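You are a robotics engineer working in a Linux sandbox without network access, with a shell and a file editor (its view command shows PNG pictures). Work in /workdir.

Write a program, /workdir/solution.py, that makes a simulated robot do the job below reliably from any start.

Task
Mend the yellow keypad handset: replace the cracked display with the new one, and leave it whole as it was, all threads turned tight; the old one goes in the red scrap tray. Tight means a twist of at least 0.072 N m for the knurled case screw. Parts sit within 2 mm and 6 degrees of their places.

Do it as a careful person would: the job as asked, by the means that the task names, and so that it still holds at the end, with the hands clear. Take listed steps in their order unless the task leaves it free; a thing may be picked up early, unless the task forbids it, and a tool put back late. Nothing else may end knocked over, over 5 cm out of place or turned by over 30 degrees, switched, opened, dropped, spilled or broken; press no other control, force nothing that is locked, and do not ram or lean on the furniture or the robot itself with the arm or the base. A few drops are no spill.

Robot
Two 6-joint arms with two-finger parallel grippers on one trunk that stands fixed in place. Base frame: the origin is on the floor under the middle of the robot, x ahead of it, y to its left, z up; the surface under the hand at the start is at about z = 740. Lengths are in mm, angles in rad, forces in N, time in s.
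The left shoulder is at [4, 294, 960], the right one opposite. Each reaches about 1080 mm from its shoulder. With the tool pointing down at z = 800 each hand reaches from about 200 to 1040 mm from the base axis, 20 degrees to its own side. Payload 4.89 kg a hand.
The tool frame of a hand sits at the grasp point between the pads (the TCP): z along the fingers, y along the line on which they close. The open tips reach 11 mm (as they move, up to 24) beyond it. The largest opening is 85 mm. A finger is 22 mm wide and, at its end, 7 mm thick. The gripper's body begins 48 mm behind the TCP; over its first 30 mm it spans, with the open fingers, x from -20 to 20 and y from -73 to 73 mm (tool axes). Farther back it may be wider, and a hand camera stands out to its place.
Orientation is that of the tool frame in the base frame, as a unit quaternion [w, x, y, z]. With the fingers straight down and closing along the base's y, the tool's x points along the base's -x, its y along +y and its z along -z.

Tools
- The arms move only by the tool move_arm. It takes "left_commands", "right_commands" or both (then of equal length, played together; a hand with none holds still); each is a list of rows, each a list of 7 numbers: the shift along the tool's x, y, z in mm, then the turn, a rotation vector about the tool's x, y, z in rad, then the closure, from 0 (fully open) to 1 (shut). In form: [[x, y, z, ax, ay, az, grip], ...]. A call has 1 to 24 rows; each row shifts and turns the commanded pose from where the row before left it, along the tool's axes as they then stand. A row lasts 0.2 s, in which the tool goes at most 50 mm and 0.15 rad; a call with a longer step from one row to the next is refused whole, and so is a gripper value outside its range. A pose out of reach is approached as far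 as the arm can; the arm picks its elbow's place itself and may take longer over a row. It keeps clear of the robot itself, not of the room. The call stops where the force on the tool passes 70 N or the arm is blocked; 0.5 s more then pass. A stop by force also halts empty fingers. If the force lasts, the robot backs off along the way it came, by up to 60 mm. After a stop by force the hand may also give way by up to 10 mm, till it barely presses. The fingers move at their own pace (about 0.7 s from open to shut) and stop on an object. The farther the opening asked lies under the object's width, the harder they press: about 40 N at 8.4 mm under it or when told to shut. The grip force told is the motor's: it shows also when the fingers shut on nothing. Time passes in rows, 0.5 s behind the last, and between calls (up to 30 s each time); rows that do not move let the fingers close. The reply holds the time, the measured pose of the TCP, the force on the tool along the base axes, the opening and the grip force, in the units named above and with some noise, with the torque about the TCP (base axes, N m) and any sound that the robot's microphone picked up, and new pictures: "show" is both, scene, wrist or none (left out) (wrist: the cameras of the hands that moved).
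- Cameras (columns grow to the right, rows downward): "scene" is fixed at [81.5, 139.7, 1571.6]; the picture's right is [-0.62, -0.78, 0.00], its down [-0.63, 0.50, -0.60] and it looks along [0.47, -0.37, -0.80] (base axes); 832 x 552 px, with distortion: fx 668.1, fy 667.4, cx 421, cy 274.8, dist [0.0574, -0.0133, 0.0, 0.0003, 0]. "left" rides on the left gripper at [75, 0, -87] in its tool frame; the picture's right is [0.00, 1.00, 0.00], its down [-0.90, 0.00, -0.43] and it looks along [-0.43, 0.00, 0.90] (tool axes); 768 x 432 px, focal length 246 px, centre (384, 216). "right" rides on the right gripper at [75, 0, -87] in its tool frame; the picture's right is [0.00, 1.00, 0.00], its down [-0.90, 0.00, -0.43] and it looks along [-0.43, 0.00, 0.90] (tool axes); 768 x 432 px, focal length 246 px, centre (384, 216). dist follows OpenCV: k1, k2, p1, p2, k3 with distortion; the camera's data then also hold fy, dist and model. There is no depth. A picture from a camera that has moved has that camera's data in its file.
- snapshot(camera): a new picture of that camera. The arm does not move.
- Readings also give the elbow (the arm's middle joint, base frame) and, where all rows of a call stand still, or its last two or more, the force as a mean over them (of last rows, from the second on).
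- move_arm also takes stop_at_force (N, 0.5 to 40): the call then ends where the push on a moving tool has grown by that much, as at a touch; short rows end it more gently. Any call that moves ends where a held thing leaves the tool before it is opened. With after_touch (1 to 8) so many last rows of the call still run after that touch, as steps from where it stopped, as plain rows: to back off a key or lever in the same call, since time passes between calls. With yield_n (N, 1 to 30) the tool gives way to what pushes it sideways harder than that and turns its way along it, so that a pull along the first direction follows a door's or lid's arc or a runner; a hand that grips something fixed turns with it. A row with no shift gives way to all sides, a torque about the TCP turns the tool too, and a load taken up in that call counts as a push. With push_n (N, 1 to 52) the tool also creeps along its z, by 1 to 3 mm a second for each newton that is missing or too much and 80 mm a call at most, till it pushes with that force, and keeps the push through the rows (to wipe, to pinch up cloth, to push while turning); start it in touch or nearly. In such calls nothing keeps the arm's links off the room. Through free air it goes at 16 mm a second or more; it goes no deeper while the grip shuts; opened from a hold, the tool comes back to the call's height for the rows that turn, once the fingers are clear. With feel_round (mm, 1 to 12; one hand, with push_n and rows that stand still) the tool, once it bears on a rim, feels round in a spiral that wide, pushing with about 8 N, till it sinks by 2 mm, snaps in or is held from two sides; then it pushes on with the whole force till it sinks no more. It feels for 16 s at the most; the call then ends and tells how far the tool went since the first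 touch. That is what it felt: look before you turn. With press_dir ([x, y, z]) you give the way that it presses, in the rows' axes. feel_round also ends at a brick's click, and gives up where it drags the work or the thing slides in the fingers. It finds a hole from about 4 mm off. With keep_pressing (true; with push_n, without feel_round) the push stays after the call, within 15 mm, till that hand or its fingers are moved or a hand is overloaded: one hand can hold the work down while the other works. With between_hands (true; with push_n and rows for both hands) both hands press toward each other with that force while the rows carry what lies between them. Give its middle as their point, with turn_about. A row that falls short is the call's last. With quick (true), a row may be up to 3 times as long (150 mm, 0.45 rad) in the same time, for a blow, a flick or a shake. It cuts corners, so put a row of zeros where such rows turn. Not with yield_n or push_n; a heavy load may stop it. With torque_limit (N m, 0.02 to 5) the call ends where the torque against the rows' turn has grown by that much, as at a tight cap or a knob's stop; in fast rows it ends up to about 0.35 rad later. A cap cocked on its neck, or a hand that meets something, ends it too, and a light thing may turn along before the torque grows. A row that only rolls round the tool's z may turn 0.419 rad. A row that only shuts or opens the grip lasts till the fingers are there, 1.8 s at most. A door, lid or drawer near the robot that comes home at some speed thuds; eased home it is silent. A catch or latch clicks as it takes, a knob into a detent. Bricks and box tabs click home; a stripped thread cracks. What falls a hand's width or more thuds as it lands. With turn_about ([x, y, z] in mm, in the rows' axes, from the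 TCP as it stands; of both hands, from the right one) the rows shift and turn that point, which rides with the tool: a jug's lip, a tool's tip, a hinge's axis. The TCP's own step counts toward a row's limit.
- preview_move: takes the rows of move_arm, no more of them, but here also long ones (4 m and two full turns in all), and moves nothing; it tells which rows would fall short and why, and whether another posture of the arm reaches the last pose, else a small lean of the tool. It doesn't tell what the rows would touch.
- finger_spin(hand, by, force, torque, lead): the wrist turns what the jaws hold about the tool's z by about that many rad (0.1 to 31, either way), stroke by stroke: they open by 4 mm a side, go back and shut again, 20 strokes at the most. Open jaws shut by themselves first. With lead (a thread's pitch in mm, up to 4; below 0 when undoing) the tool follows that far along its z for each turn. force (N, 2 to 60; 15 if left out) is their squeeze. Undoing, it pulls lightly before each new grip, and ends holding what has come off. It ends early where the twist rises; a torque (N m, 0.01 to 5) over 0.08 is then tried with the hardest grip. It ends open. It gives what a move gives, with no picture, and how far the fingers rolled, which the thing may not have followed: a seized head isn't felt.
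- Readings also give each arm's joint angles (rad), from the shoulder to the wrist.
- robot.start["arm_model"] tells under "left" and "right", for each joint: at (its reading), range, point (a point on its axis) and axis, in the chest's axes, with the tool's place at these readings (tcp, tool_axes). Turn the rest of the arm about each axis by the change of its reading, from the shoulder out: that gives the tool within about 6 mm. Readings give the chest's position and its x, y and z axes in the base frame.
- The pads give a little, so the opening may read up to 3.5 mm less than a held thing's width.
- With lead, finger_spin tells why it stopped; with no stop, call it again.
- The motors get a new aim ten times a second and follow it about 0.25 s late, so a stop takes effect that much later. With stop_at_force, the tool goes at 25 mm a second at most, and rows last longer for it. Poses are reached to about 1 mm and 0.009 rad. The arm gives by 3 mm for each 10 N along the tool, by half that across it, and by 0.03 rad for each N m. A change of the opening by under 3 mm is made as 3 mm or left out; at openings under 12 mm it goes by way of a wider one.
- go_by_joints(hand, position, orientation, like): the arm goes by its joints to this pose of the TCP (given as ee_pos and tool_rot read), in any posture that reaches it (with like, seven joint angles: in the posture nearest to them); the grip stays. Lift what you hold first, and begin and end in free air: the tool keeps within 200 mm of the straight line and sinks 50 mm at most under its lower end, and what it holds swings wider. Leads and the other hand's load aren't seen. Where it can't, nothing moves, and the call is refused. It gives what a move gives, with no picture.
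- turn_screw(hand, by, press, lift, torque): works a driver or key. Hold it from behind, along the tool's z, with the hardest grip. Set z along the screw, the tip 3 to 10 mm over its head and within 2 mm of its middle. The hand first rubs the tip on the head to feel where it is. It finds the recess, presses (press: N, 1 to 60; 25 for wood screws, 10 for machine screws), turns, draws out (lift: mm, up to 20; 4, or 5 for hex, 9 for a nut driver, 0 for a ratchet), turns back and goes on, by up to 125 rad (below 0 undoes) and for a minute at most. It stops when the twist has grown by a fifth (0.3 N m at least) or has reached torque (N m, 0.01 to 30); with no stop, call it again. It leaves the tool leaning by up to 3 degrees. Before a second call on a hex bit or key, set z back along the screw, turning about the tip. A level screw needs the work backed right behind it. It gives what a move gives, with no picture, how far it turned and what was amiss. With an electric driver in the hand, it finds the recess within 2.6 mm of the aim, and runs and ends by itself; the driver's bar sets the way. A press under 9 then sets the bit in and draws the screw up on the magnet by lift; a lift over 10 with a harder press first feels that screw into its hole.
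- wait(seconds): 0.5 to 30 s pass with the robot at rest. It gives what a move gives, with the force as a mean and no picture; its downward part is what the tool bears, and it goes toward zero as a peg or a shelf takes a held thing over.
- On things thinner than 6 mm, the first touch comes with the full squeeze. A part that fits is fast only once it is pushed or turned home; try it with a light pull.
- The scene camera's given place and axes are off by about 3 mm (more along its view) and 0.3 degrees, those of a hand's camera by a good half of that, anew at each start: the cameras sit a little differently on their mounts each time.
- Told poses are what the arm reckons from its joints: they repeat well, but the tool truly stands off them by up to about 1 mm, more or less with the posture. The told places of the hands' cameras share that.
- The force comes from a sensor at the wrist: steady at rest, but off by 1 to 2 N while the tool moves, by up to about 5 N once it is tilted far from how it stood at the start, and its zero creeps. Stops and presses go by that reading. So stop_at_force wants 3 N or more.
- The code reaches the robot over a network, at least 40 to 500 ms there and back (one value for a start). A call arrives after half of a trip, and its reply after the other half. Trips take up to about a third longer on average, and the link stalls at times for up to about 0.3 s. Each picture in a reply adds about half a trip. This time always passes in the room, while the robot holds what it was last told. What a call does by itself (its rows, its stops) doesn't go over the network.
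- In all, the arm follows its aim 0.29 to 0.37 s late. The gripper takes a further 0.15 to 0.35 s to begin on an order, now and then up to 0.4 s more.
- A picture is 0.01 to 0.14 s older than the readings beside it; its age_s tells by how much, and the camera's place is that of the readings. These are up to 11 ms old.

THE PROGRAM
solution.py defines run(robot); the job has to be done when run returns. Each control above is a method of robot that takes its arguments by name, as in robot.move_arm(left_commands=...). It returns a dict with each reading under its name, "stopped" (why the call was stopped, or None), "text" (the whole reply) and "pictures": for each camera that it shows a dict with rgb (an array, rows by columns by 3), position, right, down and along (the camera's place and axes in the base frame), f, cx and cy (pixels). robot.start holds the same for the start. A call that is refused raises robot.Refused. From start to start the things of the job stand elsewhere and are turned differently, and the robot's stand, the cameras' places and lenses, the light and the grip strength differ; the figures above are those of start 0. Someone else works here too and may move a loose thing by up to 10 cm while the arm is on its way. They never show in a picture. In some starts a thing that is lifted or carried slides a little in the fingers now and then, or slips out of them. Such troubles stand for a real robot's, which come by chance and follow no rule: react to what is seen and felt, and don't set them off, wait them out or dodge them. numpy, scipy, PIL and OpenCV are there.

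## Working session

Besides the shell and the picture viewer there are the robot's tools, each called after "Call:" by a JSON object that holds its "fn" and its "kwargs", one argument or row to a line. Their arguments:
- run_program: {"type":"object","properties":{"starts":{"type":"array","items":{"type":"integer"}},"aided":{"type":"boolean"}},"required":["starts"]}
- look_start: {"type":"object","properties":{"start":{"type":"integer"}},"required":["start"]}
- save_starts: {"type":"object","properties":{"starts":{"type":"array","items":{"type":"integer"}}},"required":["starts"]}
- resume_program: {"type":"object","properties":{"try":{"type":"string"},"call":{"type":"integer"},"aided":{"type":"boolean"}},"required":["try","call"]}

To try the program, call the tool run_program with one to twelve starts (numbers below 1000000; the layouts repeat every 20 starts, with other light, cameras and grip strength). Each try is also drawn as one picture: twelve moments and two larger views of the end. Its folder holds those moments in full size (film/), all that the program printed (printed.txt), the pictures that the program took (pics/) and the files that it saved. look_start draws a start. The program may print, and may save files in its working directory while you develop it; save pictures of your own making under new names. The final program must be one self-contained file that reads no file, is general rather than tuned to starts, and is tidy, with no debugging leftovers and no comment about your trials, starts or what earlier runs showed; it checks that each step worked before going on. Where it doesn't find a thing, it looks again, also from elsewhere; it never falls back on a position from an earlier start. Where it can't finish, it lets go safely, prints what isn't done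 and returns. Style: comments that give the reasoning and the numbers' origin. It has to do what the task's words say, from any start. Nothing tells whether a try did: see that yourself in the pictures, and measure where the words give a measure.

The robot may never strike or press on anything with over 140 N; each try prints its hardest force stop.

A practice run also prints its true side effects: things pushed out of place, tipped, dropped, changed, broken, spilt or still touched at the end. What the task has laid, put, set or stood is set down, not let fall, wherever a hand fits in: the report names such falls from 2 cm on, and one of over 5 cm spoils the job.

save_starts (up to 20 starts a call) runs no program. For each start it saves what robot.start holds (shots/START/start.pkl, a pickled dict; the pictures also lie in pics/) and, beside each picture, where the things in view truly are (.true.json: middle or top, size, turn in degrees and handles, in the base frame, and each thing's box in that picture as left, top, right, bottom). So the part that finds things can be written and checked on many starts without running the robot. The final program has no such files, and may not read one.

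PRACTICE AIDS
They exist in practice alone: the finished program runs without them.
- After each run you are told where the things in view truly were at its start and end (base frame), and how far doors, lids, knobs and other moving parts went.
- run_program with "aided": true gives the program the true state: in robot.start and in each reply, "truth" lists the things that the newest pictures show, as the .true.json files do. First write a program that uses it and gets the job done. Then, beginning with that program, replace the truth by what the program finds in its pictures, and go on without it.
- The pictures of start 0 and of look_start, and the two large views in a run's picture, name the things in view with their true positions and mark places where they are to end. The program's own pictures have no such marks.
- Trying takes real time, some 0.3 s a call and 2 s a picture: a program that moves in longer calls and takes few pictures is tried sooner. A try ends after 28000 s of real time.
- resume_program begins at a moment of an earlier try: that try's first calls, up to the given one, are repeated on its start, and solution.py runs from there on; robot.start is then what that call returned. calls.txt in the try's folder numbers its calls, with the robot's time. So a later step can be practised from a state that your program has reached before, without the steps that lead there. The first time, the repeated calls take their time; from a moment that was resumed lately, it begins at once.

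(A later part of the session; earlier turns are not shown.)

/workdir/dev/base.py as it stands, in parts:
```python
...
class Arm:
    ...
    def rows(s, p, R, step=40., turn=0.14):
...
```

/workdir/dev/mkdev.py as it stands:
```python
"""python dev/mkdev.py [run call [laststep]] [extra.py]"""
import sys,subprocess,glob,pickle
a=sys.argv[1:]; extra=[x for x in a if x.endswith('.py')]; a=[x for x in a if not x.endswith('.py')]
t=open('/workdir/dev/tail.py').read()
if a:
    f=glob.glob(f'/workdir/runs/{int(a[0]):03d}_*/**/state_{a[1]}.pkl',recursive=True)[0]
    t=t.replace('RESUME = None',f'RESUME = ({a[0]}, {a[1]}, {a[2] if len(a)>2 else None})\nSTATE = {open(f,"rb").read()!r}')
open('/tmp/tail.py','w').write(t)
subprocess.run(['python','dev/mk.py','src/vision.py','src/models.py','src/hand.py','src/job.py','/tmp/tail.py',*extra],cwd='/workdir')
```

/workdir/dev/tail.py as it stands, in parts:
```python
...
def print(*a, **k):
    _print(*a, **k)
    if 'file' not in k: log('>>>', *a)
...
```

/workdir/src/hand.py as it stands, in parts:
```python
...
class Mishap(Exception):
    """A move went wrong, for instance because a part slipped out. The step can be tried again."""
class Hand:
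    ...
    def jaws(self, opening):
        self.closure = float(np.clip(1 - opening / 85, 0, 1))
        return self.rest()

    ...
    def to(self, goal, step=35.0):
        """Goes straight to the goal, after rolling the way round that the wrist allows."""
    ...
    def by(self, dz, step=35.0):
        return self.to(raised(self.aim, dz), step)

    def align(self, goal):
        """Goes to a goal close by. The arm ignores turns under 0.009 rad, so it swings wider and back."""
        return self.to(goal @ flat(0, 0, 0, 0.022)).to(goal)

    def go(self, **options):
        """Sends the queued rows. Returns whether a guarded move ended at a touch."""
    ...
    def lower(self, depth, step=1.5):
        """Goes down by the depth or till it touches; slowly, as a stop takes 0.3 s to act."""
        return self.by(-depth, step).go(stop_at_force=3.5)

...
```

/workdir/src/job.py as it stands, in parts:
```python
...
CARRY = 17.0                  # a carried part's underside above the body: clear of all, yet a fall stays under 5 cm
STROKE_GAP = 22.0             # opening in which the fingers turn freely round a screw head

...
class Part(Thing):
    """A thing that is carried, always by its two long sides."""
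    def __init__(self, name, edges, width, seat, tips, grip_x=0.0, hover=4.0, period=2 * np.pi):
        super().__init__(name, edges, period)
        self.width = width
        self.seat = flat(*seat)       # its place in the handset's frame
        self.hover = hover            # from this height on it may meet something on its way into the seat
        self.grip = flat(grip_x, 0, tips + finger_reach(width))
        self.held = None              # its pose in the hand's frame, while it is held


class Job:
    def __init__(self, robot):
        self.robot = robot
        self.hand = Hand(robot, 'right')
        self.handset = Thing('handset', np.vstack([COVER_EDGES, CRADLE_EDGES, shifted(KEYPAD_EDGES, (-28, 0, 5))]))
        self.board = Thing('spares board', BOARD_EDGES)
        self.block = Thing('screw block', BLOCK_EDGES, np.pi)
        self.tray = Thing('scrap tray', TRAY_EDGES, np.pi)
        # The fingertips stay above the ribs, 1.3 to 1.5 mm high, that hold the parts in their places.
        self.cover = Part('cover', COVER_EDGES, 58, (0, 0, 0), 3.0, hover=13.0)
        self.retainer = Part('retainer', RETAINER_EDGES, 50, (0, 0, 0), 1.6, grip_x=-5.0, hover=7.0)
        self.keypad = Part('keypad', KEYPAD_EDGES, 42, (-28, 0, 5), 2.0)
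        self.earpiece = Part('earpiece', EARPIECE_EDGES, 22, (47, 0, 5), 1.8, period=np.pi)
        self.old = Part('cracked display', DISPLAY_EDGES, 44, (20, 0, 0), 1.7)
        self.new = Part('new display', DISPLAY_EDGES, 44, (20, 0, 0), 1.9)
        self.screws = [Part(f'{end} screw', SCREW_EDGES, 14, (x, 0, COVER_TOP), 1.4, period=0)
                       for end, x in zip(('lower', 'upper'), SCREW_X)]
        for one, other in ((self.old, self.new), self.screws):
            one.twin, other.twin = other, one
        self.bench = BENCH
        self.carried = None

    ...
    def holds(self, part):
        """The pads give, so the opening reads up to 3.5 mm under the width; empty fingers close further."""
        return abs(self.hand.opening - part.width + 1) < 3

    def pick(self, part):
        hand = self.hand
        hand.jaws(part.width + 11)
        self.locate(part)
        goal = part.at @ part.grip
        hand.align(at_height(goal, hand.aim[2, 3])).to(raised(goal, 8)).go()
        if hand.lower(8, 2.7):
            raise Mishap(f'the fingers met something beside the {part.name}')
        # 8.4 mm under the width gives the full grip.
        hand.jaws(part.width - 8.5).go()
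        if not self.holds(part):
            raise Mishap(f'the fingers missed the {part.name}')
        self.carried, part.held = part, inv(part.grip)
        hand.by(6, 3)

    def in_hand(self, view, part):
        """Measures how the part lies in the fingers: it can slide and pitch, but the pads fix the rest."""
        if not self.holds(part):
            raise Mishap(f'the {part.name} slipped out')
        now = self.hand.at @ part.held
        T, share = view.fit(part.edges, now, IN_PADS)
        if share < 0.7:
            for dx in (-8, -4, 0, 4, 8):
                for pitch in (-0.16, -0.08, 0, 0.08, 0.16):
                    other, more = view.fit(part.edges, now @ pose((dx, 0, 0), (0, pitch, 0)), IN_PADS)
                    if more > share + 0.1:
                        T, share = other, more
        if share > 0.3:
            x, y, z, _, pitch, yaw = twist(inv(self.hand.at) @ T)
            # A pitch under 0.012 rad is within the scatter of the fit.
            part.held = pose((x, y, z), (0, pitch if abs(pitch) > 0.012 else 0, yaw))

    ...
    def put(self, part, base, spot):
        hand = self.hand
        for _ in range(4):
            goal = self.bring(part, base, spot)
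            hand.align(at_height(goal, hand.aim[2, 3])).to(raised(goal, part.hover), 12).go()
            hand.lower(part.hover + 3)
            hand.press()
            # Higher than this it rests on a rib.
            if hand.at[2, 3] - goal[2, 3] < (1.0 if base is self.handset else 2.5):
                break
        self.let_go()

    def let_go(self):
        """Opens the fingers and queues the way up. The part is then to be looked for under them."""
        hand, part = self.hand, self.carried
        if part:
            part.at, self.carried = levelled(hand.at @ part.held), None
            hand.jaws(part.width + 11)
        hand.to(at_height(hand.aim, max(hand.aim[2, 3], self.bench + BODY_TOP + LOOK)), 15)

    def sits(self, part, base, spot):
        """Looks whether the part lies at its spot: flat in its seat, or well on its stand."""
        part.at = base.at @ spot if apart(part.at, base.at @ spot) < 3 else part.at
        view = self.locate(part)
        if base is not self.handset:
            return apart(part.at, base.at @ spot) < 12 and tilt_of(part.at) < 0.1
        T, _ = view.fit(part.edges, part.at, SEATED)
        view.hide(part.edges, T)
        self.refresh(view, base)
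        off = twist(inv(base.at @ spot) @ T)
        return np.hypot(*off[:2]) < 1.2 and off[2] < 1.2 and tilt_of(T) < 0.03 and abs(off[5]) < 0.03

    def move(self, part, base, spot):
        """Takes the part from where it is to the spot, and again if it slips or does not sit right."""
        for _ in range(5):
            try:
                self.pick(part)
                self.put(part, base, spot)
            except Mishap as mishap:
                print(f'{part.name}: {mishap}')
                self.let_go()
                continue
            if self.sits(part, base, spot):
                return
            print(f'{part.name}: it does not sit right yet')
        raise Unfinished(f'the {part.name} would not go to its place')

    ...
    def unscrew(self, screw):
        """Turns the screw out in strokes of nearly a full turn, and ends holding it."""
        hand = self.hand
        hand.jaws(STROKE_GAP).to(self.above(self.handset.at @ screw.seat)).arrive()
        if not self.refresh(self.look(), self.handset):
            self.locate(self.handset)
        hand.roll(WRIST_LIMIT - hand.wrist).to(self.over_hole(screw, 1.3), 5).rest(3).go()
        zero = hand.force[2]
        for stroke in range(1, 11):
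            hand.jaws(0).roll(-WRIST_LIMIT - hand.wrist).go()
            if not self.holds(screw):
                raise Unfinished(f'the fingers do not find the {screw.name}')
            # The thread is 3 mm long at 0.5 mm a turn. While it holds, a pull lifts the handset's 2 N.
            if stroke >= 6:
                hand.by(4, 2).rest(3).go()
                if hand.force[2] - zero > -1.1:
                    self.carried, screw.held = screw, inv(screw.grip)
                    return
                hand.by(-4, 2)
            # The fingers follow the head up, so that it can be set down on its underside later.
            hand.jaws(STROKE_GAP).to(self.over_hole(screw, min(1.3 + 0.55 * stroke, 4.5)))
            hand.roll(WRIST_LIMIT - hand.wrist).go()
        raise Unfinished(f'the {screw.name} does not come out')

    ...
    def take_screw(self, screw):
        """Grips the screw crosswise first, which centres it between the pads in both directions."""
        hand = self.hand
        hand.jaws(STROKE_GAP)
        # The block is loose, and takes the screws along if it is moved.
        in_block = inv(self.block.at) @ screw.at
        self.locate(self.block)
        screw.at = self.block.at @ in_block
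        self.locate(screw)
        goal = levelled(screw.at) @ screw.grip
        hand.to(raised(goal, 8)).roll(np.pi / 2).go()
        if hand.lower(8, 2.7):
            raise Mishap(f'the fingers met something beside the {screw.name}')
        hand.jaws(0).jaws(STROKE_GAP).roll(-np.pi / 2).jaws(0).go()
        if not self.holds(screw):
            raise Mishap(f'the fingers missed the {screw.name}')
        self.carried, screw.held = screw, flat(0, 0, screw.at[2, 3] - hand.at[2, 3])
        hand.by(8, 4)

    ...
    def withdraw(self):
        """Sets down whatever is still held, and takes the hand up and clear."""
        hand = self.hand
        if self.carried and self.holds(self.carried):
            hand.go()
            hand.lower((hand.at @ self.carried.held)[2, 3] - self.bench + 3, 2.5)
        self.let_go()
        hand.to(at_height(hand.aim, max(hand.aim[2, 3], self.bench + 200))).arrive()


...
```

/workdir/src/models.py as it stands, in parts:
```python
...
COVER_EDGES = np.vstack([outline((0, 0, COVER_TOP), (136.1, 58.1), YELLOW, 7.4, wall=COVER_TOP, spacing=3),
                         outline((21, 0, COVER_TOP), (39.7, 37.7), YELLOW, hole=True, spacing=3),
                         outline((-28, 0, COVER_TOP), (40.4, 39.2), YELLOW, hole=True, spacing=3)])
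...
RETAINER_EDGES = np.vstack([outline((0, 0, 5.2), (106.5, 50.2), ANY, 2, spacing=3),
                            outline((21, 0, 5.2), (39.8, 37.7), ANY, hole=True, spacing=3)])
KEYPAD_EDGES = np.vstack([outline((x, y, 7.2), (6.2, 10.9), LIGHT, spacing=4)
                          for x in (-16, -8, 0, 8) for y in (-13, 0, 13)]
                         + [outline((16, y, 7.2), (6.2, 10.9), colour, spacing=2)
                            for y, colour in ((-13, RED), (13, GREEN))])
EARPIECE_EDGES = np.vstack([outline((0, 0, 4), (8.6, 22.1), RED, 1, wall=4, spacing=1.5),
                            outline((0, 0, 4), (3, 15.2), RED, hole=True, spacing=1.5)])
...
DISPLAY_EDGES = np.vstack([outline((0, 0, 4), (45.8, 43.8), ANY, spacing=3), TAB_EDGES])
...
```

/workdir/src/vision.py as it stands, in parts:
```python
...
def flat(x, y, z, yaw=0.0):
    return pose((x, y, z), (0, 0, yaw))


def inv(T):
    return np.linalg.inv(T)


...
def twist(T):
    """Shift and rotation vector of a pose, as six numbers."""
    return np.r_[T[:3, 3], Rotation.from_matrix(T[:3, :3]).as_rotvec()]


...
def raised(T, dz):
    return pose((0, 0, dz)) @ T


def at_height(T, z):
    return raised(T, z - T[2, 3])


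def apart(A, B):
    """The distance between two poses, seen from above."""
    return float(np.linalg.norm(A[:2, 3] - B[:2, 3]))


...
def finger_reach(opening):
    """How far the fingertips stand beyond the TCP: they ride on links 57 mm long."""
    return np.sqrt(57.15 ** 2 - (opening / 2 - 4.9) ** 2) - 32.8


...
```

View /tmp/m.png

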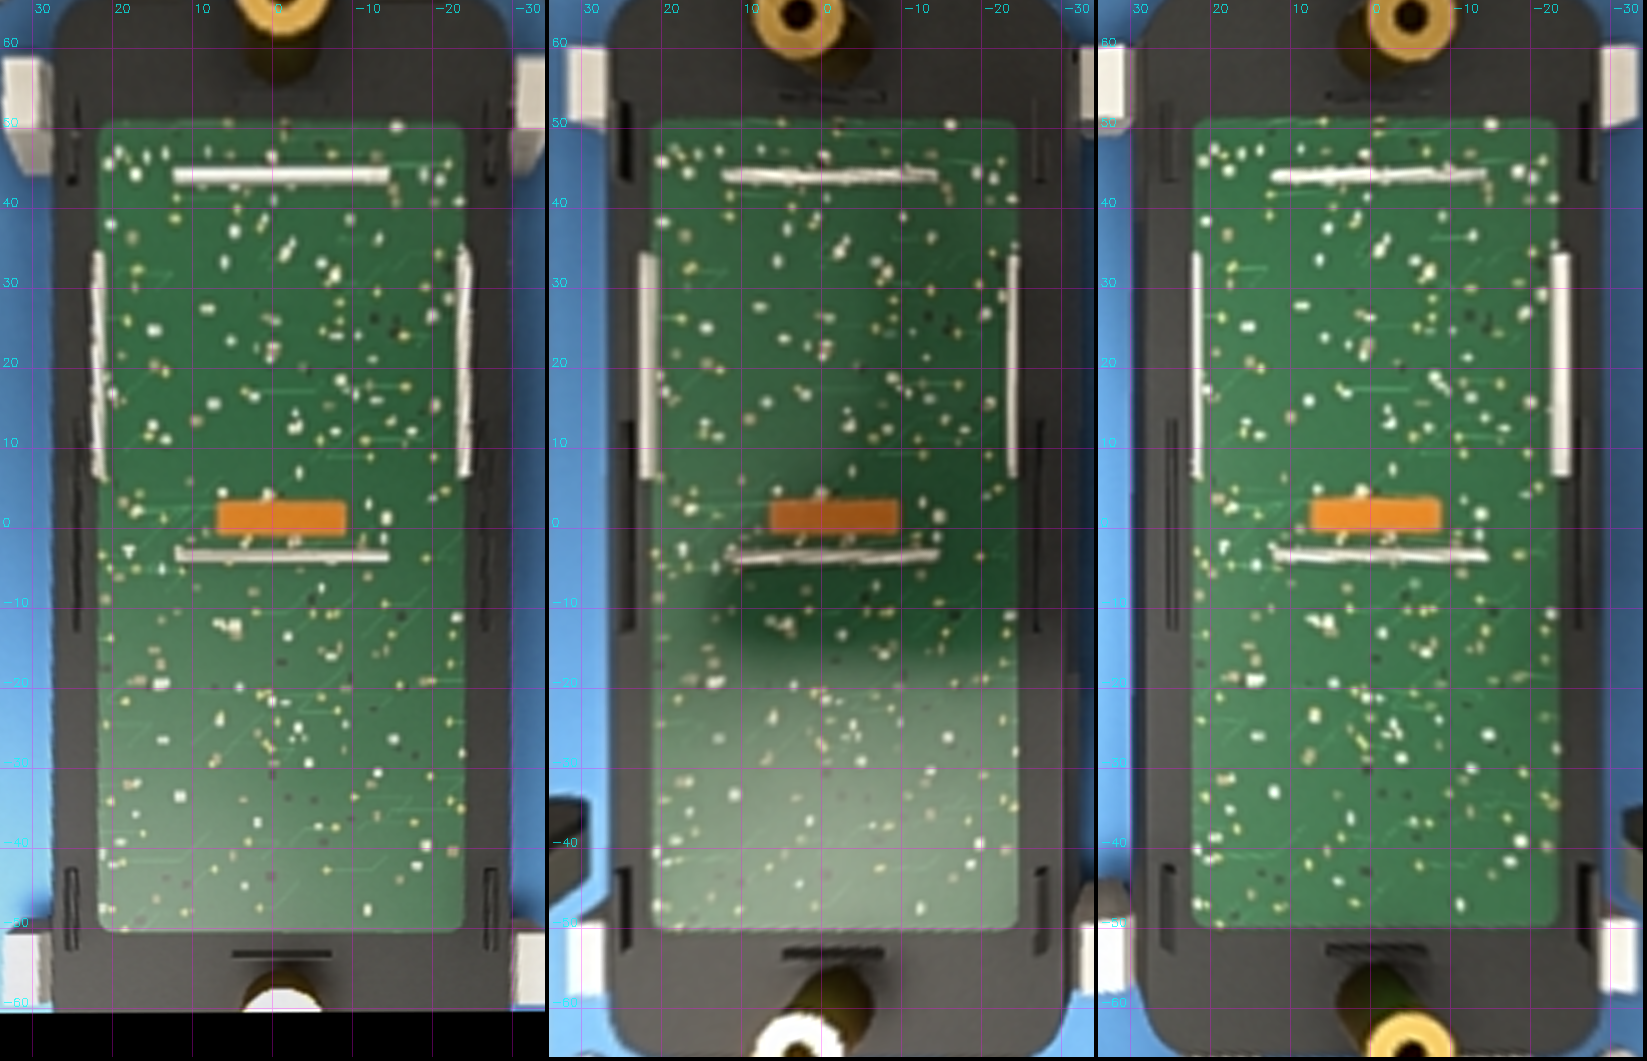

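```bash
cd /workdir && python - <<'E'
s=open('src/job.py').read()
def rep(a,b,c=1):
    global s
    assert s.count(a)>=1,a
    s=s.replace(a,b)
rep('''STROKE_GAP = 22.0 ''','''RIB = 1.8                     # height of the ribs that hold the parts in their seats
STROKE_GAP = 22.0 ''')
rep('''        self.grip = flat(grip_x, 0, tips + finger_reach(width))
''','''        self.tips = tips              # the fingertips' height above its underside
        self.grip_x = grip_x
''')
rep('''        self.held = None              # its pose in the hand's frame, while it is held
''','''        self.held = None              # its pose in the hand's frame, while it is held

    def grip(self, tips=0.0):
        """The hand's pose in the part's frame, with the fingertips at least that high."""
        return flat(self.grip_x, 0, max(tips, self.tips) + finger_reach(self.width))
''')
a=s.index("        # The fingertips stay above the ribs"); b=s.index("        self.screws = [")
s=s[:a]+'''        # A free part tips out of the jaws unless they cover 2.5 mm of its side, so thin ones are taken low.
        self.cover = Part('cover', COVER_EDGES, 58, (0, 0, 0), 3.0, hover=13.0)
        self.retainer = Part('retainer', RETAINER_EDGES, 50, (0, 0, 0), RIB, grip_x=-5.0, hover=7.0)
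        self.keypad = Part('keypad', KEYPAD_EDGES, 42, (-28, 0, 5), RIB)
        self.earpiece = Part('earpiece', EARPIECE_EDGES, 22, (47, 0, 5), 0.8, period=np.pi)
        self.old = Part('cracked display', DISPLAY_EDGES, 44, (20, 0, 0), 0.8)
        self.new = Part('new display', DISPLAY_EDGES, 44, (20, 0, 0), 0.8)
'''+s[b:]
a=s.index("        goal = part.at @ part.grip\n"); b=s.index("    def in_hand")
s=s[:a]+'''        goal = part.at @ part.grip(RIB if apart(part.at, self.handset.at) < 60 else 0)
        hand.align(at_height(goal, hand.aim[2, 3])).to(raised(goal, 8)).go()
        depth = 8
        for _ in range(4):
            if hand.lower(depth, 2.7):
                raise Mishap(f'the fingers met something beside the {part.name}')
            miss = hand.at[2, 3] - goal[2, 3]
            if abs(miss) < 0.4:
                break
            # Steps under 1 mm are ignored by the arm, so it lands anew.
            hand.by(2)
            depth = 2 + miss / 2
        # The pads will square the part and centre it between them.
        x, _, z = (inv(hand.at) @ part.at)[:3, 3]
        self.carried, part.held = part, flat(x, 0, z)
        # 8.4 mm under the width gives the full grip.
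        hand.jaws(part.width - 8.5).go()
        if not self.holds(part):
            raise Mishap(f'the fingers missed the {part.name}')
        hand.by(6, 3)

'''+s[b:]
rep('''            if hand.at[2, 3] - goal[2, 3] < (1.0 if base is self.handset else 2.5):
''','''            if hand.at[2, 3] - goal[2, 3] < (1.3 if base is self.handset else 2.5):
''')
rep('''            # Higher than this it rests on a rib.
''','''            print('   put', part.name, twist(inv(goal) @ hand.at))
            # Higher than this it rests on a rib.
''')
rep('''                print(f'{part.name}: {mishap}')
                self.let_go()
''','''                print(f'{part.name}: {mishap}')
                self.set_down()
''')
rep('''    def sits(self, part''','''    def set_down(self):
        """Frees the hand after a mishap, without letting fall what it may still hold."""
        hand, part = self.hand, self.carried
        hand.rows.clear()
        if part and self.holds(part):
            hand.lower((hand.at @ part.held)[2, 3] - self.bench + 3, 2.5)
        self.let_go()

    def sits(self, part''')
rep('''        if self.carried and self.holds(self.carried):
            hand.go()
            hand.lower((hand.at @ self.carried.held)[2, 3] - self.bench + 3, 2.5)
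        self.let_go()
''','''        hand.go()
        self.set_down()
''')
rep("        hand.rows.clear()\n","")
rep("inv(screw.grip)","inv(screw.grip())")
rep("@ screw.grip\n","@ screw.grip()\n")
rep('''        return np.hypot(*off[:2]) < 1.2''','''        print('   sits', part.name, off[:3], off[3:] * 1000)
        return np.hypot(*off[:2]) < 1.2''')
open('src/job.py','w').write(s)
E
python dev/mkdev.py 12 101
```

```text
(no output)
```

Call:
{"fn": "resume_program", "kwargs": {
  "try": "012_start22",
  "call": 101,
  "aided": true
}}

```text
start 22: the program ran to its end; ended at 702 s after 337 calls; force stops 0; side effects: none; picture: runs/017_start22/film.png
truly, at the start (base frame, mm): new display middle [560.0, -123.0, 754.0], turned -88.0 degrees; display retainer middle [685.0, -260.0, 765.0], turned -90.0 degrees; keypad middle [657.0, -260.0, 771.0], turned -90.0 degrees; yellow front cover middle [685.0, -260.0, 768.0], turned -90.0 degrees; knurled case screw middle [624.0, -260.0, 774.0], turned -90.0 degrees; knurled case screw middle [746.0, -260.0, 774.0], turned -90.0 degrees; cracked display middle [705.0, -260.0, 764.0], turned -90.0 degrees; red scrap tray top [725.0, -440.0, 744.0], turned -90.0 degrees; processor shield middle [565.0, 109.0, 754.0], turned -90.0 degrees; zoom camera middle [620.0, 109.0, 754.0], turned -90.0 degrees; vibration motor middle [565.0, 161.0, 755.0], turned -90.0 degrees; wide camera middle [620.0, 161.0, 754.0], turned -90.0 degrees; spares board middle [658.0, -59.0, 749.0], turned -88.0 degrees; lens ring middle [675.0, 161.0, 754.0], turned -90.0 degrees; charging port module middle [565.0, 213.0, 755.0], turned -90.0 degrees; sim holder middle [620.0, 213.0, 754.0], turned -90.0 degrees
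truly, at the end (base frame, mm): new display middle [705.0, -260.0, 764.0], turned -90.0 degrees; display retainer middle [685.0, -260.0, 765.0], turned -90.0 degrees; keypad middle [657.0, -260.0, 771.0], turned -90.0 degrees; earpiece capsule middle [732.0, -261.0, 769.0], turned -90.0 degrees; yellow front cover middle [685.0, -260.0, 768.0], turned -90.0 degrees; knurled case screw middle [624.0, -260.0, 774.0], turned -67.0 degrees; knurled case screw middle [746.0, -260.0, 774.0], turned -51.0 degrees; cracked display middle [725.0, -438.0, 746.0], turned -90.0 degrees; red scrap tray top [725.0, -440.0, 744.0], turned -90.0 degrees; handset body middle [685.0, -260.0, 762.0], turned -90.0 degrees; repair leaflet middle [939.0, -292.0, 873.0], turned -87.0 degrees; red scrap tray middle [725.0, -440.0, 751.0], turned -90.0 degrees; screw block middle [586.0, -410.0, 746.0], turned -91.0 degrees; spares board middle [658.0, -59.0, 749.0], turned -88.0 degrees; speaker module middle [565.0, 265.0, 755.0], turned -90.0 degrees; charging port module middle [565.0, 213.0, 755.0], turned -90.0 degrees
   put new display [ 0.32  0.47  0.81 -0.   -0.    0.  ]
   sits new display [-0.08  0.01  0.11] [-0.27 -5.63  3.56]
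done: fit the new display
   put retainer [ 0.13  0.01  0.53  0.   -0.   -0.  ]
   sits retainer [0.07 0.26 0.4 ] [-0.08  5.   -0.31]
   sits keypad [-0.02  0.29  0.27] [ 1.14 -3.83 -2.35]
   sits earpiece [ 0.6   0.36 -0.14] [ 0.28  1.28 -1.9 ]
done: put back retainer, keypad and earpiece
   put cover [ 0.39  0.33 -0.06  0.    0.    0.  ]
   sits cover [ 0.23  0.31 -0.06] [0.12 1.3  0.42]
done: put back the cover
lower screw: twist 0.090 N m, head +0.0 mm against before
upper screw: twist 0.105 N m, head -0.1 mm against before
done: turn the case screws tight
```

```bash
cd /workdir; grep -v "truth:" runs/017_start22/debug.txt | cut -c1-190 | sed -n 1,125p
```

```text
==== step 5 at call 101
#102 t=232.2 locate<pick<move n=14 [560.40 -122.90 812.20 | -2 0 34] F=[-0.2, 0.1, 0.0] Tz=-0.01 w=55.7 ff=0.0 q7=0.269 
#103 PIC look<look<locate<pick<move
      fit DISPLAY_EDGES ['LEVEL'] [560.42 -123.11 752.06 | 0 -0 36] q=0.93 d=[0.51 0.17 0.00 | 0 -0 -1]
      fit DISPLAY_EDGES ['LEVEL'] [560.45 -123.12 752.06 | 0 0 -3105] q=0.51 d=[-0.03 0.01 -0.00 | 0 0 0]
#104 t=233.6 pick<move<fit_new_display n=3 [560.50 -123.10 782.20 | 0 2 32] F=[-0.6, 0.2, 0.4] Tz=0.0 w=55.7 ff=0.0 q7=0.271 
#105 t=234.9 lower<pick<move<fit_new_display n=3 [560.80 -123.10 774.90 | 0 0 32] F=[-0.3, 0.4, 0.4] Tz=0.0 w=55.7 ff=0.1 q7=0.271 
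#106 t=237.0 pick<move<fit_new_display n=1 [560.80 -123.20 775.00 | 0 0 32] F=[-0.35, 0.39, 0.43] Tz=0.0 w=44.0 ff=41.4 q7=0.271 
#107 t=240.7 bring<put<move n=15 [705.60 -261.10 801.40 | -4 -2 8] F=[-0.3, 0.3, 0.0] Tz=-0.01 w=44.0 ff=41.4 q7=0.031 
#108 PIC look<bring<put<move<fit_new_display
      fit DISPLAY_EDGES ['IN_PADS'] [705.04 -261.21 778.67 | -4 -8 8] q=0.77 d=[-0.23 -0.01 0.10 | -0 -6 0]
      fit BODY_EDGES ['LEVEL'] [685.17 -261.37 762.00 | -0 0 -0] q=0.89 d=[-0.10 -0.54 -0.06 | -0 0 -6]
#109 t=242.4 put<move<fit_new_display n=4 [705.50 -260.70 788.90 | -4 -2 2] F=[-0.3, 0.3, -0.2] Tz=0.0 w=44.0 ff=40.9 q7=0.038 
#110 t=244.0 lower<put<move<fit_new_display n=5 [706.00 -260.90 785.70 | -4 -2 2] F=[0.4, 0.1, 0.6] Tz=0.0 w=44.0 ff=41.2 q7=0.038 ['stopped in row 5 (right hand): the force on the tool chan
#111 t=245.3 press<put<move<fit_new_display n=3 [706.10 -260.90 785.60 | -4 -2 2] F=[0.01, 0.28, 2.49] Tz=0.0 w=44.0 ff=41.0 q7=0.038 
>>>    put new display [ 0.32  0.47  0.81 -0.   -0.    0.  ]
#112 t=247.6 locate<sits<move n=6 [705.00 -261.70 812.30 | -4 -2 2] F=[0.2, 0.2, -0.3] Tz=-0.01 w=54.8 ff=0.1 q7=0.038 
#113 PIC look<look<locate<sits<move
      fit DISPLAY_EDGES ['LEVEL'] [704.97 -261.02 762.06 | 0 -0 2] q=0.86 d=[-0.20 0.36 -0.00 | 0 -0 2]
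      fit DISPLAY_EDGES ['LEVEL'] [705.52 -261.01 762.06 | 0 0 -3137] q=0.48 d=[-0.55 -0.00 0.00 | -0 0 3]
      fit DISPLAY_EDGES ['SEATED'] [705.01 -260.99 762.17 | -0 -6 3] q=0.83 d=[0.04 0.03 0.11 | -0 -6 1]
      fit BODY_EDGES ['LEVEL'] [685.09 -260.98 762.00 | -0 0 -1] q=0.88 d=[-0.08 0.39 -0.06 | -0 0 -0]
>>>    sits new display [-0.08  0.01  0.11] [-0.27 -5.63  3.56]
>>> done: fit the new display
==== step 6 at call 113
#114 t=250.3 locate<pick<move n=8 [733.10 -106.50 812.10 | 4 2 28] F=[0.1, 0.0, -0.4] Tz=-0.02 w=60.7 ff=0.0 q7=0.225 
#115 PIC look<look<locate<pick<move
      fit RETAINER_EDGES ['LEVEL'] [733.03 -106.86 752.00 | 0 0 35] q=0.93 d=[0.17 -0.09 -0.04 | 0 0 1]
      fit RETAINER_EDGES ['LEVEL'] [733.01 -106.85 751.96 | -0 0 -3107] q=0.81 d=[0.02 -0.01 -0.04 | 0 -0 0]
#116 t=251.8 pick<move<fit_retainer n=3 [728.60 -107.00 782.90 | -2 -0 30] F=[0.2, 0.2, 0.0] Tz=-0.02 w=60.7 ff=0.0 q7=0.227 
#117 t=253.1 lower<pick<move<fit_retainer n=3 [728.40 -107.00 774.60 | -2 -2 30] F=[0.0, 0.6, 0.1] Tz=0.0 w=60.7 ff=0.0 q7=0.227 
#118 t=255.0 pick<move<fit_retainer n=1 [728.30 -107.00 774.70 | -2 -2 30] F=[-0.07, 0.3, 0.37] Tz=-0.01 w=49.9 ff=40.5 q7=0.227 
#119 t=258.3 bring<put<move n=13 [680.00 -261.20 802.00 | 0 -2 0] F=[0.2, 0.5, 0.0] Tz=0.0 w=49.9 ff=39.7 q7=0.04 
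#120 PIC look<bring<put<move<fit_retainer
      fit RETAINER_EDGES ['IN_PADS'] [684.72 -261.61 779.70 | -1 3 -0] q=0.88 d=[0.09 -0.41 0.30 | -1 5 -0]
      fit SHELL_EDGES ['LEVEL'] [685.45 -260.81 762.07 | 0 0 0] q=0.85 d=[0.36 0.17 0.00 | 0 0 1]
#121 t=259.8 put<move<fit_retainer n=3 [680.80 -260.50 791.50 | 0 -2 0] F=[0.2, 0.2, -0.1] Tz=-0.01 w=49.9 ff=40.3 q7=0.042 
#122 t=261.8 lower<put<move<fit_retainer n=7 [680.80 -260.40 784.90 | 0 -2 0] F=[-0.4, 0.1, 0.9] Tz=-0.01 w=49.9 ff=40.0 q7=0.042 ['stopped in row 7 (right hand): the force on the tool chang
#123 t=263.3 press<put<move<fit_retainer n=3 [680.90 -260.40 784.90 | 2 -2 0] F=[-0.33, 0.07, 2.55] Tz=0.0 w=49.9 ff=40.7 q7=0.04 
>>>    put retainer [ 0.13  0.01  0.53  0.   -0.   -0.  ]
#124 t=265.4 locate<sits<move n=6 [685.10 -260.30 811.80 | 2 -2 0] F=[-0.1, 0.6, 0.2] Tz=-0.01 w=60.7 ff=0.0 q7=0.04 
#125 PIC look<look<locate<sits<move
      fit RETAINER_EDGES ['LEVEL'] [685.40 -260.03 762.11 | -0 0 -1] q=0.99 d=[-0.05 0.78 0.04 | -0 0 -1]
      fit RETAINER_EDGES ['LEVEL'] [685.40 -260.04 762.16 | 0 0 3141] q=0.79 d=[0.00 0.00 0.05 | 0 -0 0]
      fit RETAINER_EDGES ['SEATED'] [685.28 -260.03 762.46 | -0 5 -1] q=0.99 d=[-0.12 0.00 0.35 | -0 5 -0]
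      fit SHELL_EDGES ['LEVEL'] [685.21 -260.29 762.00 | -0 0 -0] q=0.88 d=[-0.24 0.52 -0.06 | -0 0 -0]
>>>    sits retainer [0.07 0.26 0.4 ] [-0.08  5.   -0.31]
#126 t=266.9 locate<sits<fit_retainer n=3 [657.40 -259.90 811.60 | 2 -2 0] F=[0.4, 0.4, -0.4] Tz=-0.01 w=60.7 ff=0.0 q7=0.042 
#127 PIC look<look<locate<sits<fit_retainer
      fit KEYPAD_EDGES ['LEVEL'] [657.26 -260.18 767.08 | 0 -0 -3] q=0.99 d=[0.05 0.10 0.02 | 0 -0 -2]
      fit KEYPAD_EDGES ['LEVEL'] [657.29 -260.17 767.09 | -0 -0 3141] q=0.72 d=[-0.02 -0.00 0.01 | -0 0 2]
      fit KEYPAD_EDGES ['SEATED'] [657.15 -260.16 767.33 | 1 -4 -2] q=0.99 d=[-0.12 0.01 0.25 | 1 -4 0]
      fit SHELL_EDGES ['LEVEL'] [685.16 -260.46 762.01 | -0 0 0] q=0.81 d=[-0.04 -0.17 -0.05 | -0 0 0]
>>>    sits keypad [-0.02  0.29  0.27] [ 1.14 -3.83 -2.35]
#128 t=268.8 locate<sits<fit_retainer n=5 [732.10 -261.20 812.00 | 2 -0 0] F=[-0.2, 0.5, -0.3] Tz=-0.02 w=60.7 ff=0.0 q7=0.037 
#129 PIC look<look<locate<sits<fit_retainer
      fit EARPIECE_EDGES ['LEVEL'] [732.49 -259.98 767.06 | 0 0 -2] q=0.80 d=[0.32 0.47 -0.00 | 0 0 -2]
      fit EARPIECE_EDGES ['LEVEL'] [732.49 -259.98 767.06 | 0 0 -2] q=0.80 d=[0.32 0.47 -0.00 | 0 0 -2]
      fit EARPIECE_EDGES ['LEVEL'] [747.76 -258.29 742.06 | -0 -0 2] q=0.48 d=[-0.40 0.83 -0.00 | -0 -0 2]
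      fit EARPIECE_EDGES ['LEVEL'] [742.14 -261.11 751.06 | 0 -0 -9] q=0.62 d=[-0.70 -0.66 -0.00 | 0 -0 -9]
      fit EARPIECE_EDGES ['LEVEL'] [735.44 -259.99 762.06 | 0 -0 -3] q=0.80 d=[-0.72 0.46 0.00 | 0 -0 -3]
      fit EARPIECE_EDGES ['SEATED'] [732.56 -259.98 766.92 | 0 1 -2] q=0.80 d=[0.08 0.00 -0.14 | 0 1 -0]
      fit SHELL_EDGES ['LEVEL'] [684.96 -260.33 762.05 | 0 0 -0] q=0.71 d=[-0.21 0.12 -0.01 | 0 0 -0]
>>>    sits earpiece [ 0.6   0.36 -0.14] [ 0.28  1.28 -1.9 ]
>>> done: put back retainer, keypad and earpiece
==== step 7 at call 129
#130 t=272.1 locate<pick<move n=11 [711.70 -8.00 812.30 | -2 4 38] F=[-0.4, 0.1, 0.0] Tz=-0.02 w=68.9 ff=0.1 q7=0.351 
#131 PIC look<look<locate<pick<move
      fit COVER_EDGES ['LEVEL'] [711.39 -7.89 749.10 | -0 -0 41] q=1.00 d=[0.10 0.05 0.01 | -0 -0 -0]
      fit COVER_EDGES ['LEVEL'] [711.44 -7.88 749.11 | -0 -0 -3100] q=0.58 d=[-0.06 -0.00 0.01 | 0 -0 0]
#132 t=273.6 pick<move<fit_cover n=3 [712.00 -8.00 779.20 | 0 2 42] F=[0.1, 0.5, 0.1] Tz=0.0 w=68.9 ff=0.1 q7=0.347 
#133 t=274.9 lower<pick<move<fit_cover n=3 [712.00 -7.90 770.90 | 0 2 42] F=[0.2, -0.1, 0.3] Tz=-0.01 w=68.9 ff=0.1 q7=0.347 
#134 t=277.0 pick<move<fit_cover n=1 [712.00 -7.90 771.10 | 0 2 42] F=[0.15, 0.02, 0.53] Tz=-0.01 w=58.1 ff=41.2 q7=0.347 
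#135 t=281.1 bring<put<move n=17 [686.00 -260.10 800.90 | -6 0 0] F=[0.0, 0.5, -0.2] Tz=-0.02 w=58.1 ff=41.4 q7=0.044 
#136 PIC look<bring<put<move<fit_cover
      fit COVER_EDGES ['IN_PADS'] [685.05 -260.63 779.00 | -6 -3 0] q=0.89 d=[-0.38 -0.40 -0.10 | -0 -3 0]
#137 t=282.6 put<move<fit_cover n=3 [686.00 -259.60 796.80 | 0 4 0] F=[-0.3, 0.6, -0.3] Tz=0.0 w=58.1 ff=41.1 q7=0.042 
#138 t=285.5 lower<put<move<fit_cover n=11 [686.30 -259.60 784.00 | 0 4 0] F=[-0.1, 0.2, 0.6] Tz=0.02 w=58.1 ff=40.6 q7=0.042 ['stopped in row 11 (right hand): the force on the tool changed 
#139 t=286.9 press<put<move<fit_cover n=3 [686.30 -259.60 783.90 | 2 2 0] F=[-0.2, -0.12, 2.6] Tz=0.03 w=58.1 ff=41.5 q7=0.042 
>>>    put cover [ 0.39  0.33 -0.06  0.    0.    0.  ]
#140 t=289.2 locate<sits<move n=6 [685.10 -260.30 812.40 | 2 2 0] F=[0.2, 0.3, -0.6] Tz=-0.03 w=68.9 ff=0.1 q7=0.04 
#141 PIC look<look<locate<sits<move
      fit COVER_EDGES ['LEVEL'] [685.18 -260.02 762.03 | -0 0 0] q=1.00 d=[0.22 0.31 -0.03 | -0 0 0]
      fit COVER_EDGES ['LEVEL'] [685.20 -260.02 762.02 | -0 -0 -3141] q=0.57 d=[-0.02 -0.00 -0.01 | 0 -0 -0]
      fit COVER_EDGES ['SEATED'] [685.19 -260.02 762.00 | 0 1 0] q=0.99 d=[0.01 -0.00 -0.03 | 0 1 -0]
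>>>    sits cover [ 0.23  0.31 -0.06] [0.12 1.3  0.42]
>>> done: put back the cover
==== step 8 at call 141
#142 t=292.5 locate<take_screw<fasten n=9 [584.70 -410.20 811.80 | 2 2 0] F=[0.2, 0.6, 0.0] Tz=-0.02 w=22.4 ff=0.0 q7=-0.241 
#143 PIC look<look<locate<take_screw<fasten
      fit BLOCK_EDGES ['LEVEL'] [585.76 -410.90 740.08 | 0 -0 -6] q=1.00 d=[0.47 -0.00 0.02 | 0 -0 -6]
#144 t=293.9 locate<take_screw<fasten n=3 [585.00 -430.60 811.70 | 2 2 -8] F=[0.4, 0.7, 0.2] Tz=-0.01 w=22.4 ff=0.0 q7=-0.271 
#145 PIC look<look<locate<take_screw<fasten
      fit SCREW_EDGES ['LEVEL'] [585.79 -430.63 752.07 | 0 -0 -5] q=1.00 d=[0.04 -0.21 -0.01 | 0 -0 0]
#146 t=295.8 take_screw<fasten<fasten_screws n=5 [585.50 -430.80 785.80 | -0 2 -1582] F=[-0.2, 0.5, 0.1] Tz=-0.02 w=22.4 ff=0.0 q7=1.304 
#147 t=297.1 lower<take_screw<fasten<fasten_screws n=3 [585.70 -430.70 777.70 | 2 2 -1578] F=[-0.3, -0.1, 0.7] Tz=-0.02 w=22.4 ff=0.0 q7=1.3 
#148 t=301.0 take_screw<fasten<fasten_screws n=7 [585.80 -430.80 777.90 | 0 2 -6] F=[-0.1, 0.3, 0.3] Tz=-0.01 w=13.6 ff=42.3 q7=-0.271 
#149 t=304.9 enter<fasten<fasten_screws n=16 [624.00 -260.30 811.90 | 2 2 -6] F=[0.3, -0.2, -0.2] Tz=-0.02 w=13.6 ff=41.4 q7=0.052 
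#150 PIC look<look<enter<fasten<fasten_screws
      fit COVER_EDGES ['LEVEL'] [685.49 -259.82 762.01 | 0 0 3] q=0.79 d=[0.53 0.52 -0.05 | 0 0 4]
#151 t=305.9 enter<fasten<fasten_screws n=1 [624.60 -259.70 807.70 | 2 2 2] F=[0.1, 0.1, 0.4] Tz=-0.02 w=13.6 ff=42.1 q7=0.044 
#152 t=307.7 lower<enter<fasten<fasten_screws n=5 [624.70 -259.90 802.60 | 2 2 2] F=[0.2, 0.1, 0.6] Tz=0.0 w=13.6 ff=41.9 q7=0.044 ['stopped in row 5 (right hand): the force on the tool chan
#153 t=309.0 press<enter<fasten<fasten_screws n=3 [624.70 -259.90 802.60 | 2 2 2] F=[-0.31, 0.21, 3.07] Tz=-0.01 w=13.6 ff=41.5 q7=0.044 
#154 t=311.5 tighten<fasten<fasten_screws n=9 [624.70 -260.10 801.60 | -6 -3 2991] F=[0.0, -1.5, -0.1] Tz=-0.15 w=13.6 ff=42.2 q7=-2.946 
#155 t=315.4 tighten<fasten<fasten_screws n=16 [624.90 -260.10 800.70 | 3 3 -2897] F=[-0.6, 0.1, 0.3] Tz=0.0 w=13.6 ff=42.1 q7=2.943 
#156 t=320.1 tighten<fasten<fasten_screws n=18 [625.10 -260.00 800.20 | 3 6 2991] F=[0.1, 0.2, 0.2] Tz=-0.01 w=22.4 ff=0.1 q7=-2.946 
#157 t=325.0 tighten<fasten<fasten_screws n=18 [624.90 -259.90 799.50 | 3 -0 -2905] F=[0.6, 0.2, 0.0] Tz=-0.01 w=13.6 ff=42.0 q7=2.951 
#158 t=329.7 tighten<fasten<fasten_screws n=18 [625.20 -259.90 800.50 | 6 -3 2995] F=[0.0, 0.2, 0.2] Tz=-0.01 w=22.0 ff=0.1 q7=-2.95 
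#159 t=334.6 tighten<fasten<fasten_screws n=18 [625.20 -260.00 799.90 | -0 -0 -2909] F=[-0.6, -0.2, 3.3] Tz=0.0 w=13.6 ff=42.0 q7=2.953 
#160 t=339.3 tighten<fasten<fasten_screws n=18 [625.20 -260.00 800.60 | 0 -6 3000] F=[0.0, 0.6, 0.2] Tz=-0.02 w=22.4 ff=0.1 q7=-2.957 
#161 t=344.2 tighten<fasten<fasten_screws n=18 [625.10 -260.30 799.90 | -0 -0 -2909] F=[-0.3, 0.4, 3.5] Tz=0.0 w=13.6 ff=41.8 q7=2.955 
#162 t=348.9 tighten<fasten<fasten_screws n=18 [625.10 -260.00 800.40 | 3 -6 2999] F=[0.0, 0.5, 0.0] Tz=-0.01 w=22.4 ff=0.0 q7=-2.955 
#163 t=349.7 mean_torque<tighten<fasten<fasten_screws n=1 [625.10 -260.20 800.40 | 3 -6 2997] F=[-0.07, 0.2, 0.16] Tz=0.0 w=22.4 ff=0.1 q7=-2.953 
#164 t=350.6 mean_torque<tighten<fasten<fasten_screws n=1 [625.10 -260.20 800.30 | 3 -9 2997] F=[-0.1, 0.17, 0.17] Tz=0.0 w=22.4 ff=0.0 q7=-2.953 
#165 t=351.5 mean_torque<tighten<fasten<fasten_screws n=1 [625.10 -260.20 800.30 | 3 -6 2997] F=[-0.08, 0.17, 0.16] Tz=0.0 w=22.4 ff=0.1 q7=-2.953 
#166 t=355.4 tighten<fasten<fasten_screws n=14 [624.60 -259.80 799.70 | -2 -2 -1402] F=[0.1, 0.9, 2.1] Tz=-0.02 w=13.6 ff=42.1 q7=1.45 
#167 t=356.7 tighten<fasten<fasten_screws n=3 [624.90 -259.90 799.60 | -2 -0 -2110] F=[-0.3, -0.1, 3.3] Tz=-0.01 w=13.6 ff=41.8 q7=2.155 
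#168 t=358.0 tighten<fasten<fasten_screws n=3 [625.00 -260.10 799.60 | -0 0 -2804] F=[0.0, -0.2, 3.3] Tz=0.01 w=13.6 ff=41.6 q7=2.848 
#169 t=359.1 tighten<fasten<fasten_screws n=2 [625.00 -260.10 799.60 | -0 -0 -2905] F=[-0.6, 0.5, 3.2] Tz=-0.01 w=13.6 ff=41.1 q7=2.951 
#170 t=363.8 tighten<fasten<fasten_screws n=18 [624.80 -260.00 800.00 | 3 -6 2997] F=[-0.2, 0.4, 0.3] Tz=-0.01 w=22.4 ff=0.1 q7=-2.953 
#171 t=364.7 mean_torque<tighten<fasten<fasten_screws n=1 [624.80 -260.00 800.00 | 3 -6 2997] F=[-0.07, 0.35, 0.18] Tz=0.0 w=22.4 ff=0.0 q7=-2.951 
#172 t=365.6 mean_torque<tighten<fasten<fasten_screws n=1 [624.80 -260.00 800.00 | 3 -6 2997] F=[-0.06, 0.34, 0.19] Tz=0.0 w=22.4 ff=0.1 q7=-2.951 
#173 t=366.5 mean_torque<tighten<fasten<fasten_screws n=1 [624.80 -260.00 800.00 | 3 -6 2997] F=[-0.06, 0.35, 0.18] Tz=-0.01 w=22.4 ff=0.0 q7=-2.951 
#174 t=368.8 tighten<fasten<fasten_screws n=5 [624.70 -260.10 799.90 | 0 -5 2295] F=[-0.6, 0.1, 2.9] Tz=0.0 w=13.6 ff=42.2 q7=-2.25 
#175 t=370.1 tighten<fasten<fasten_screws n=3 [624.50 -260.10 799.80 | -2 -4 1599] F=[-0.5, 0.2, 3.2] Tz=0.0 w=13.6 ff=42.0 q7=-1.555 
```

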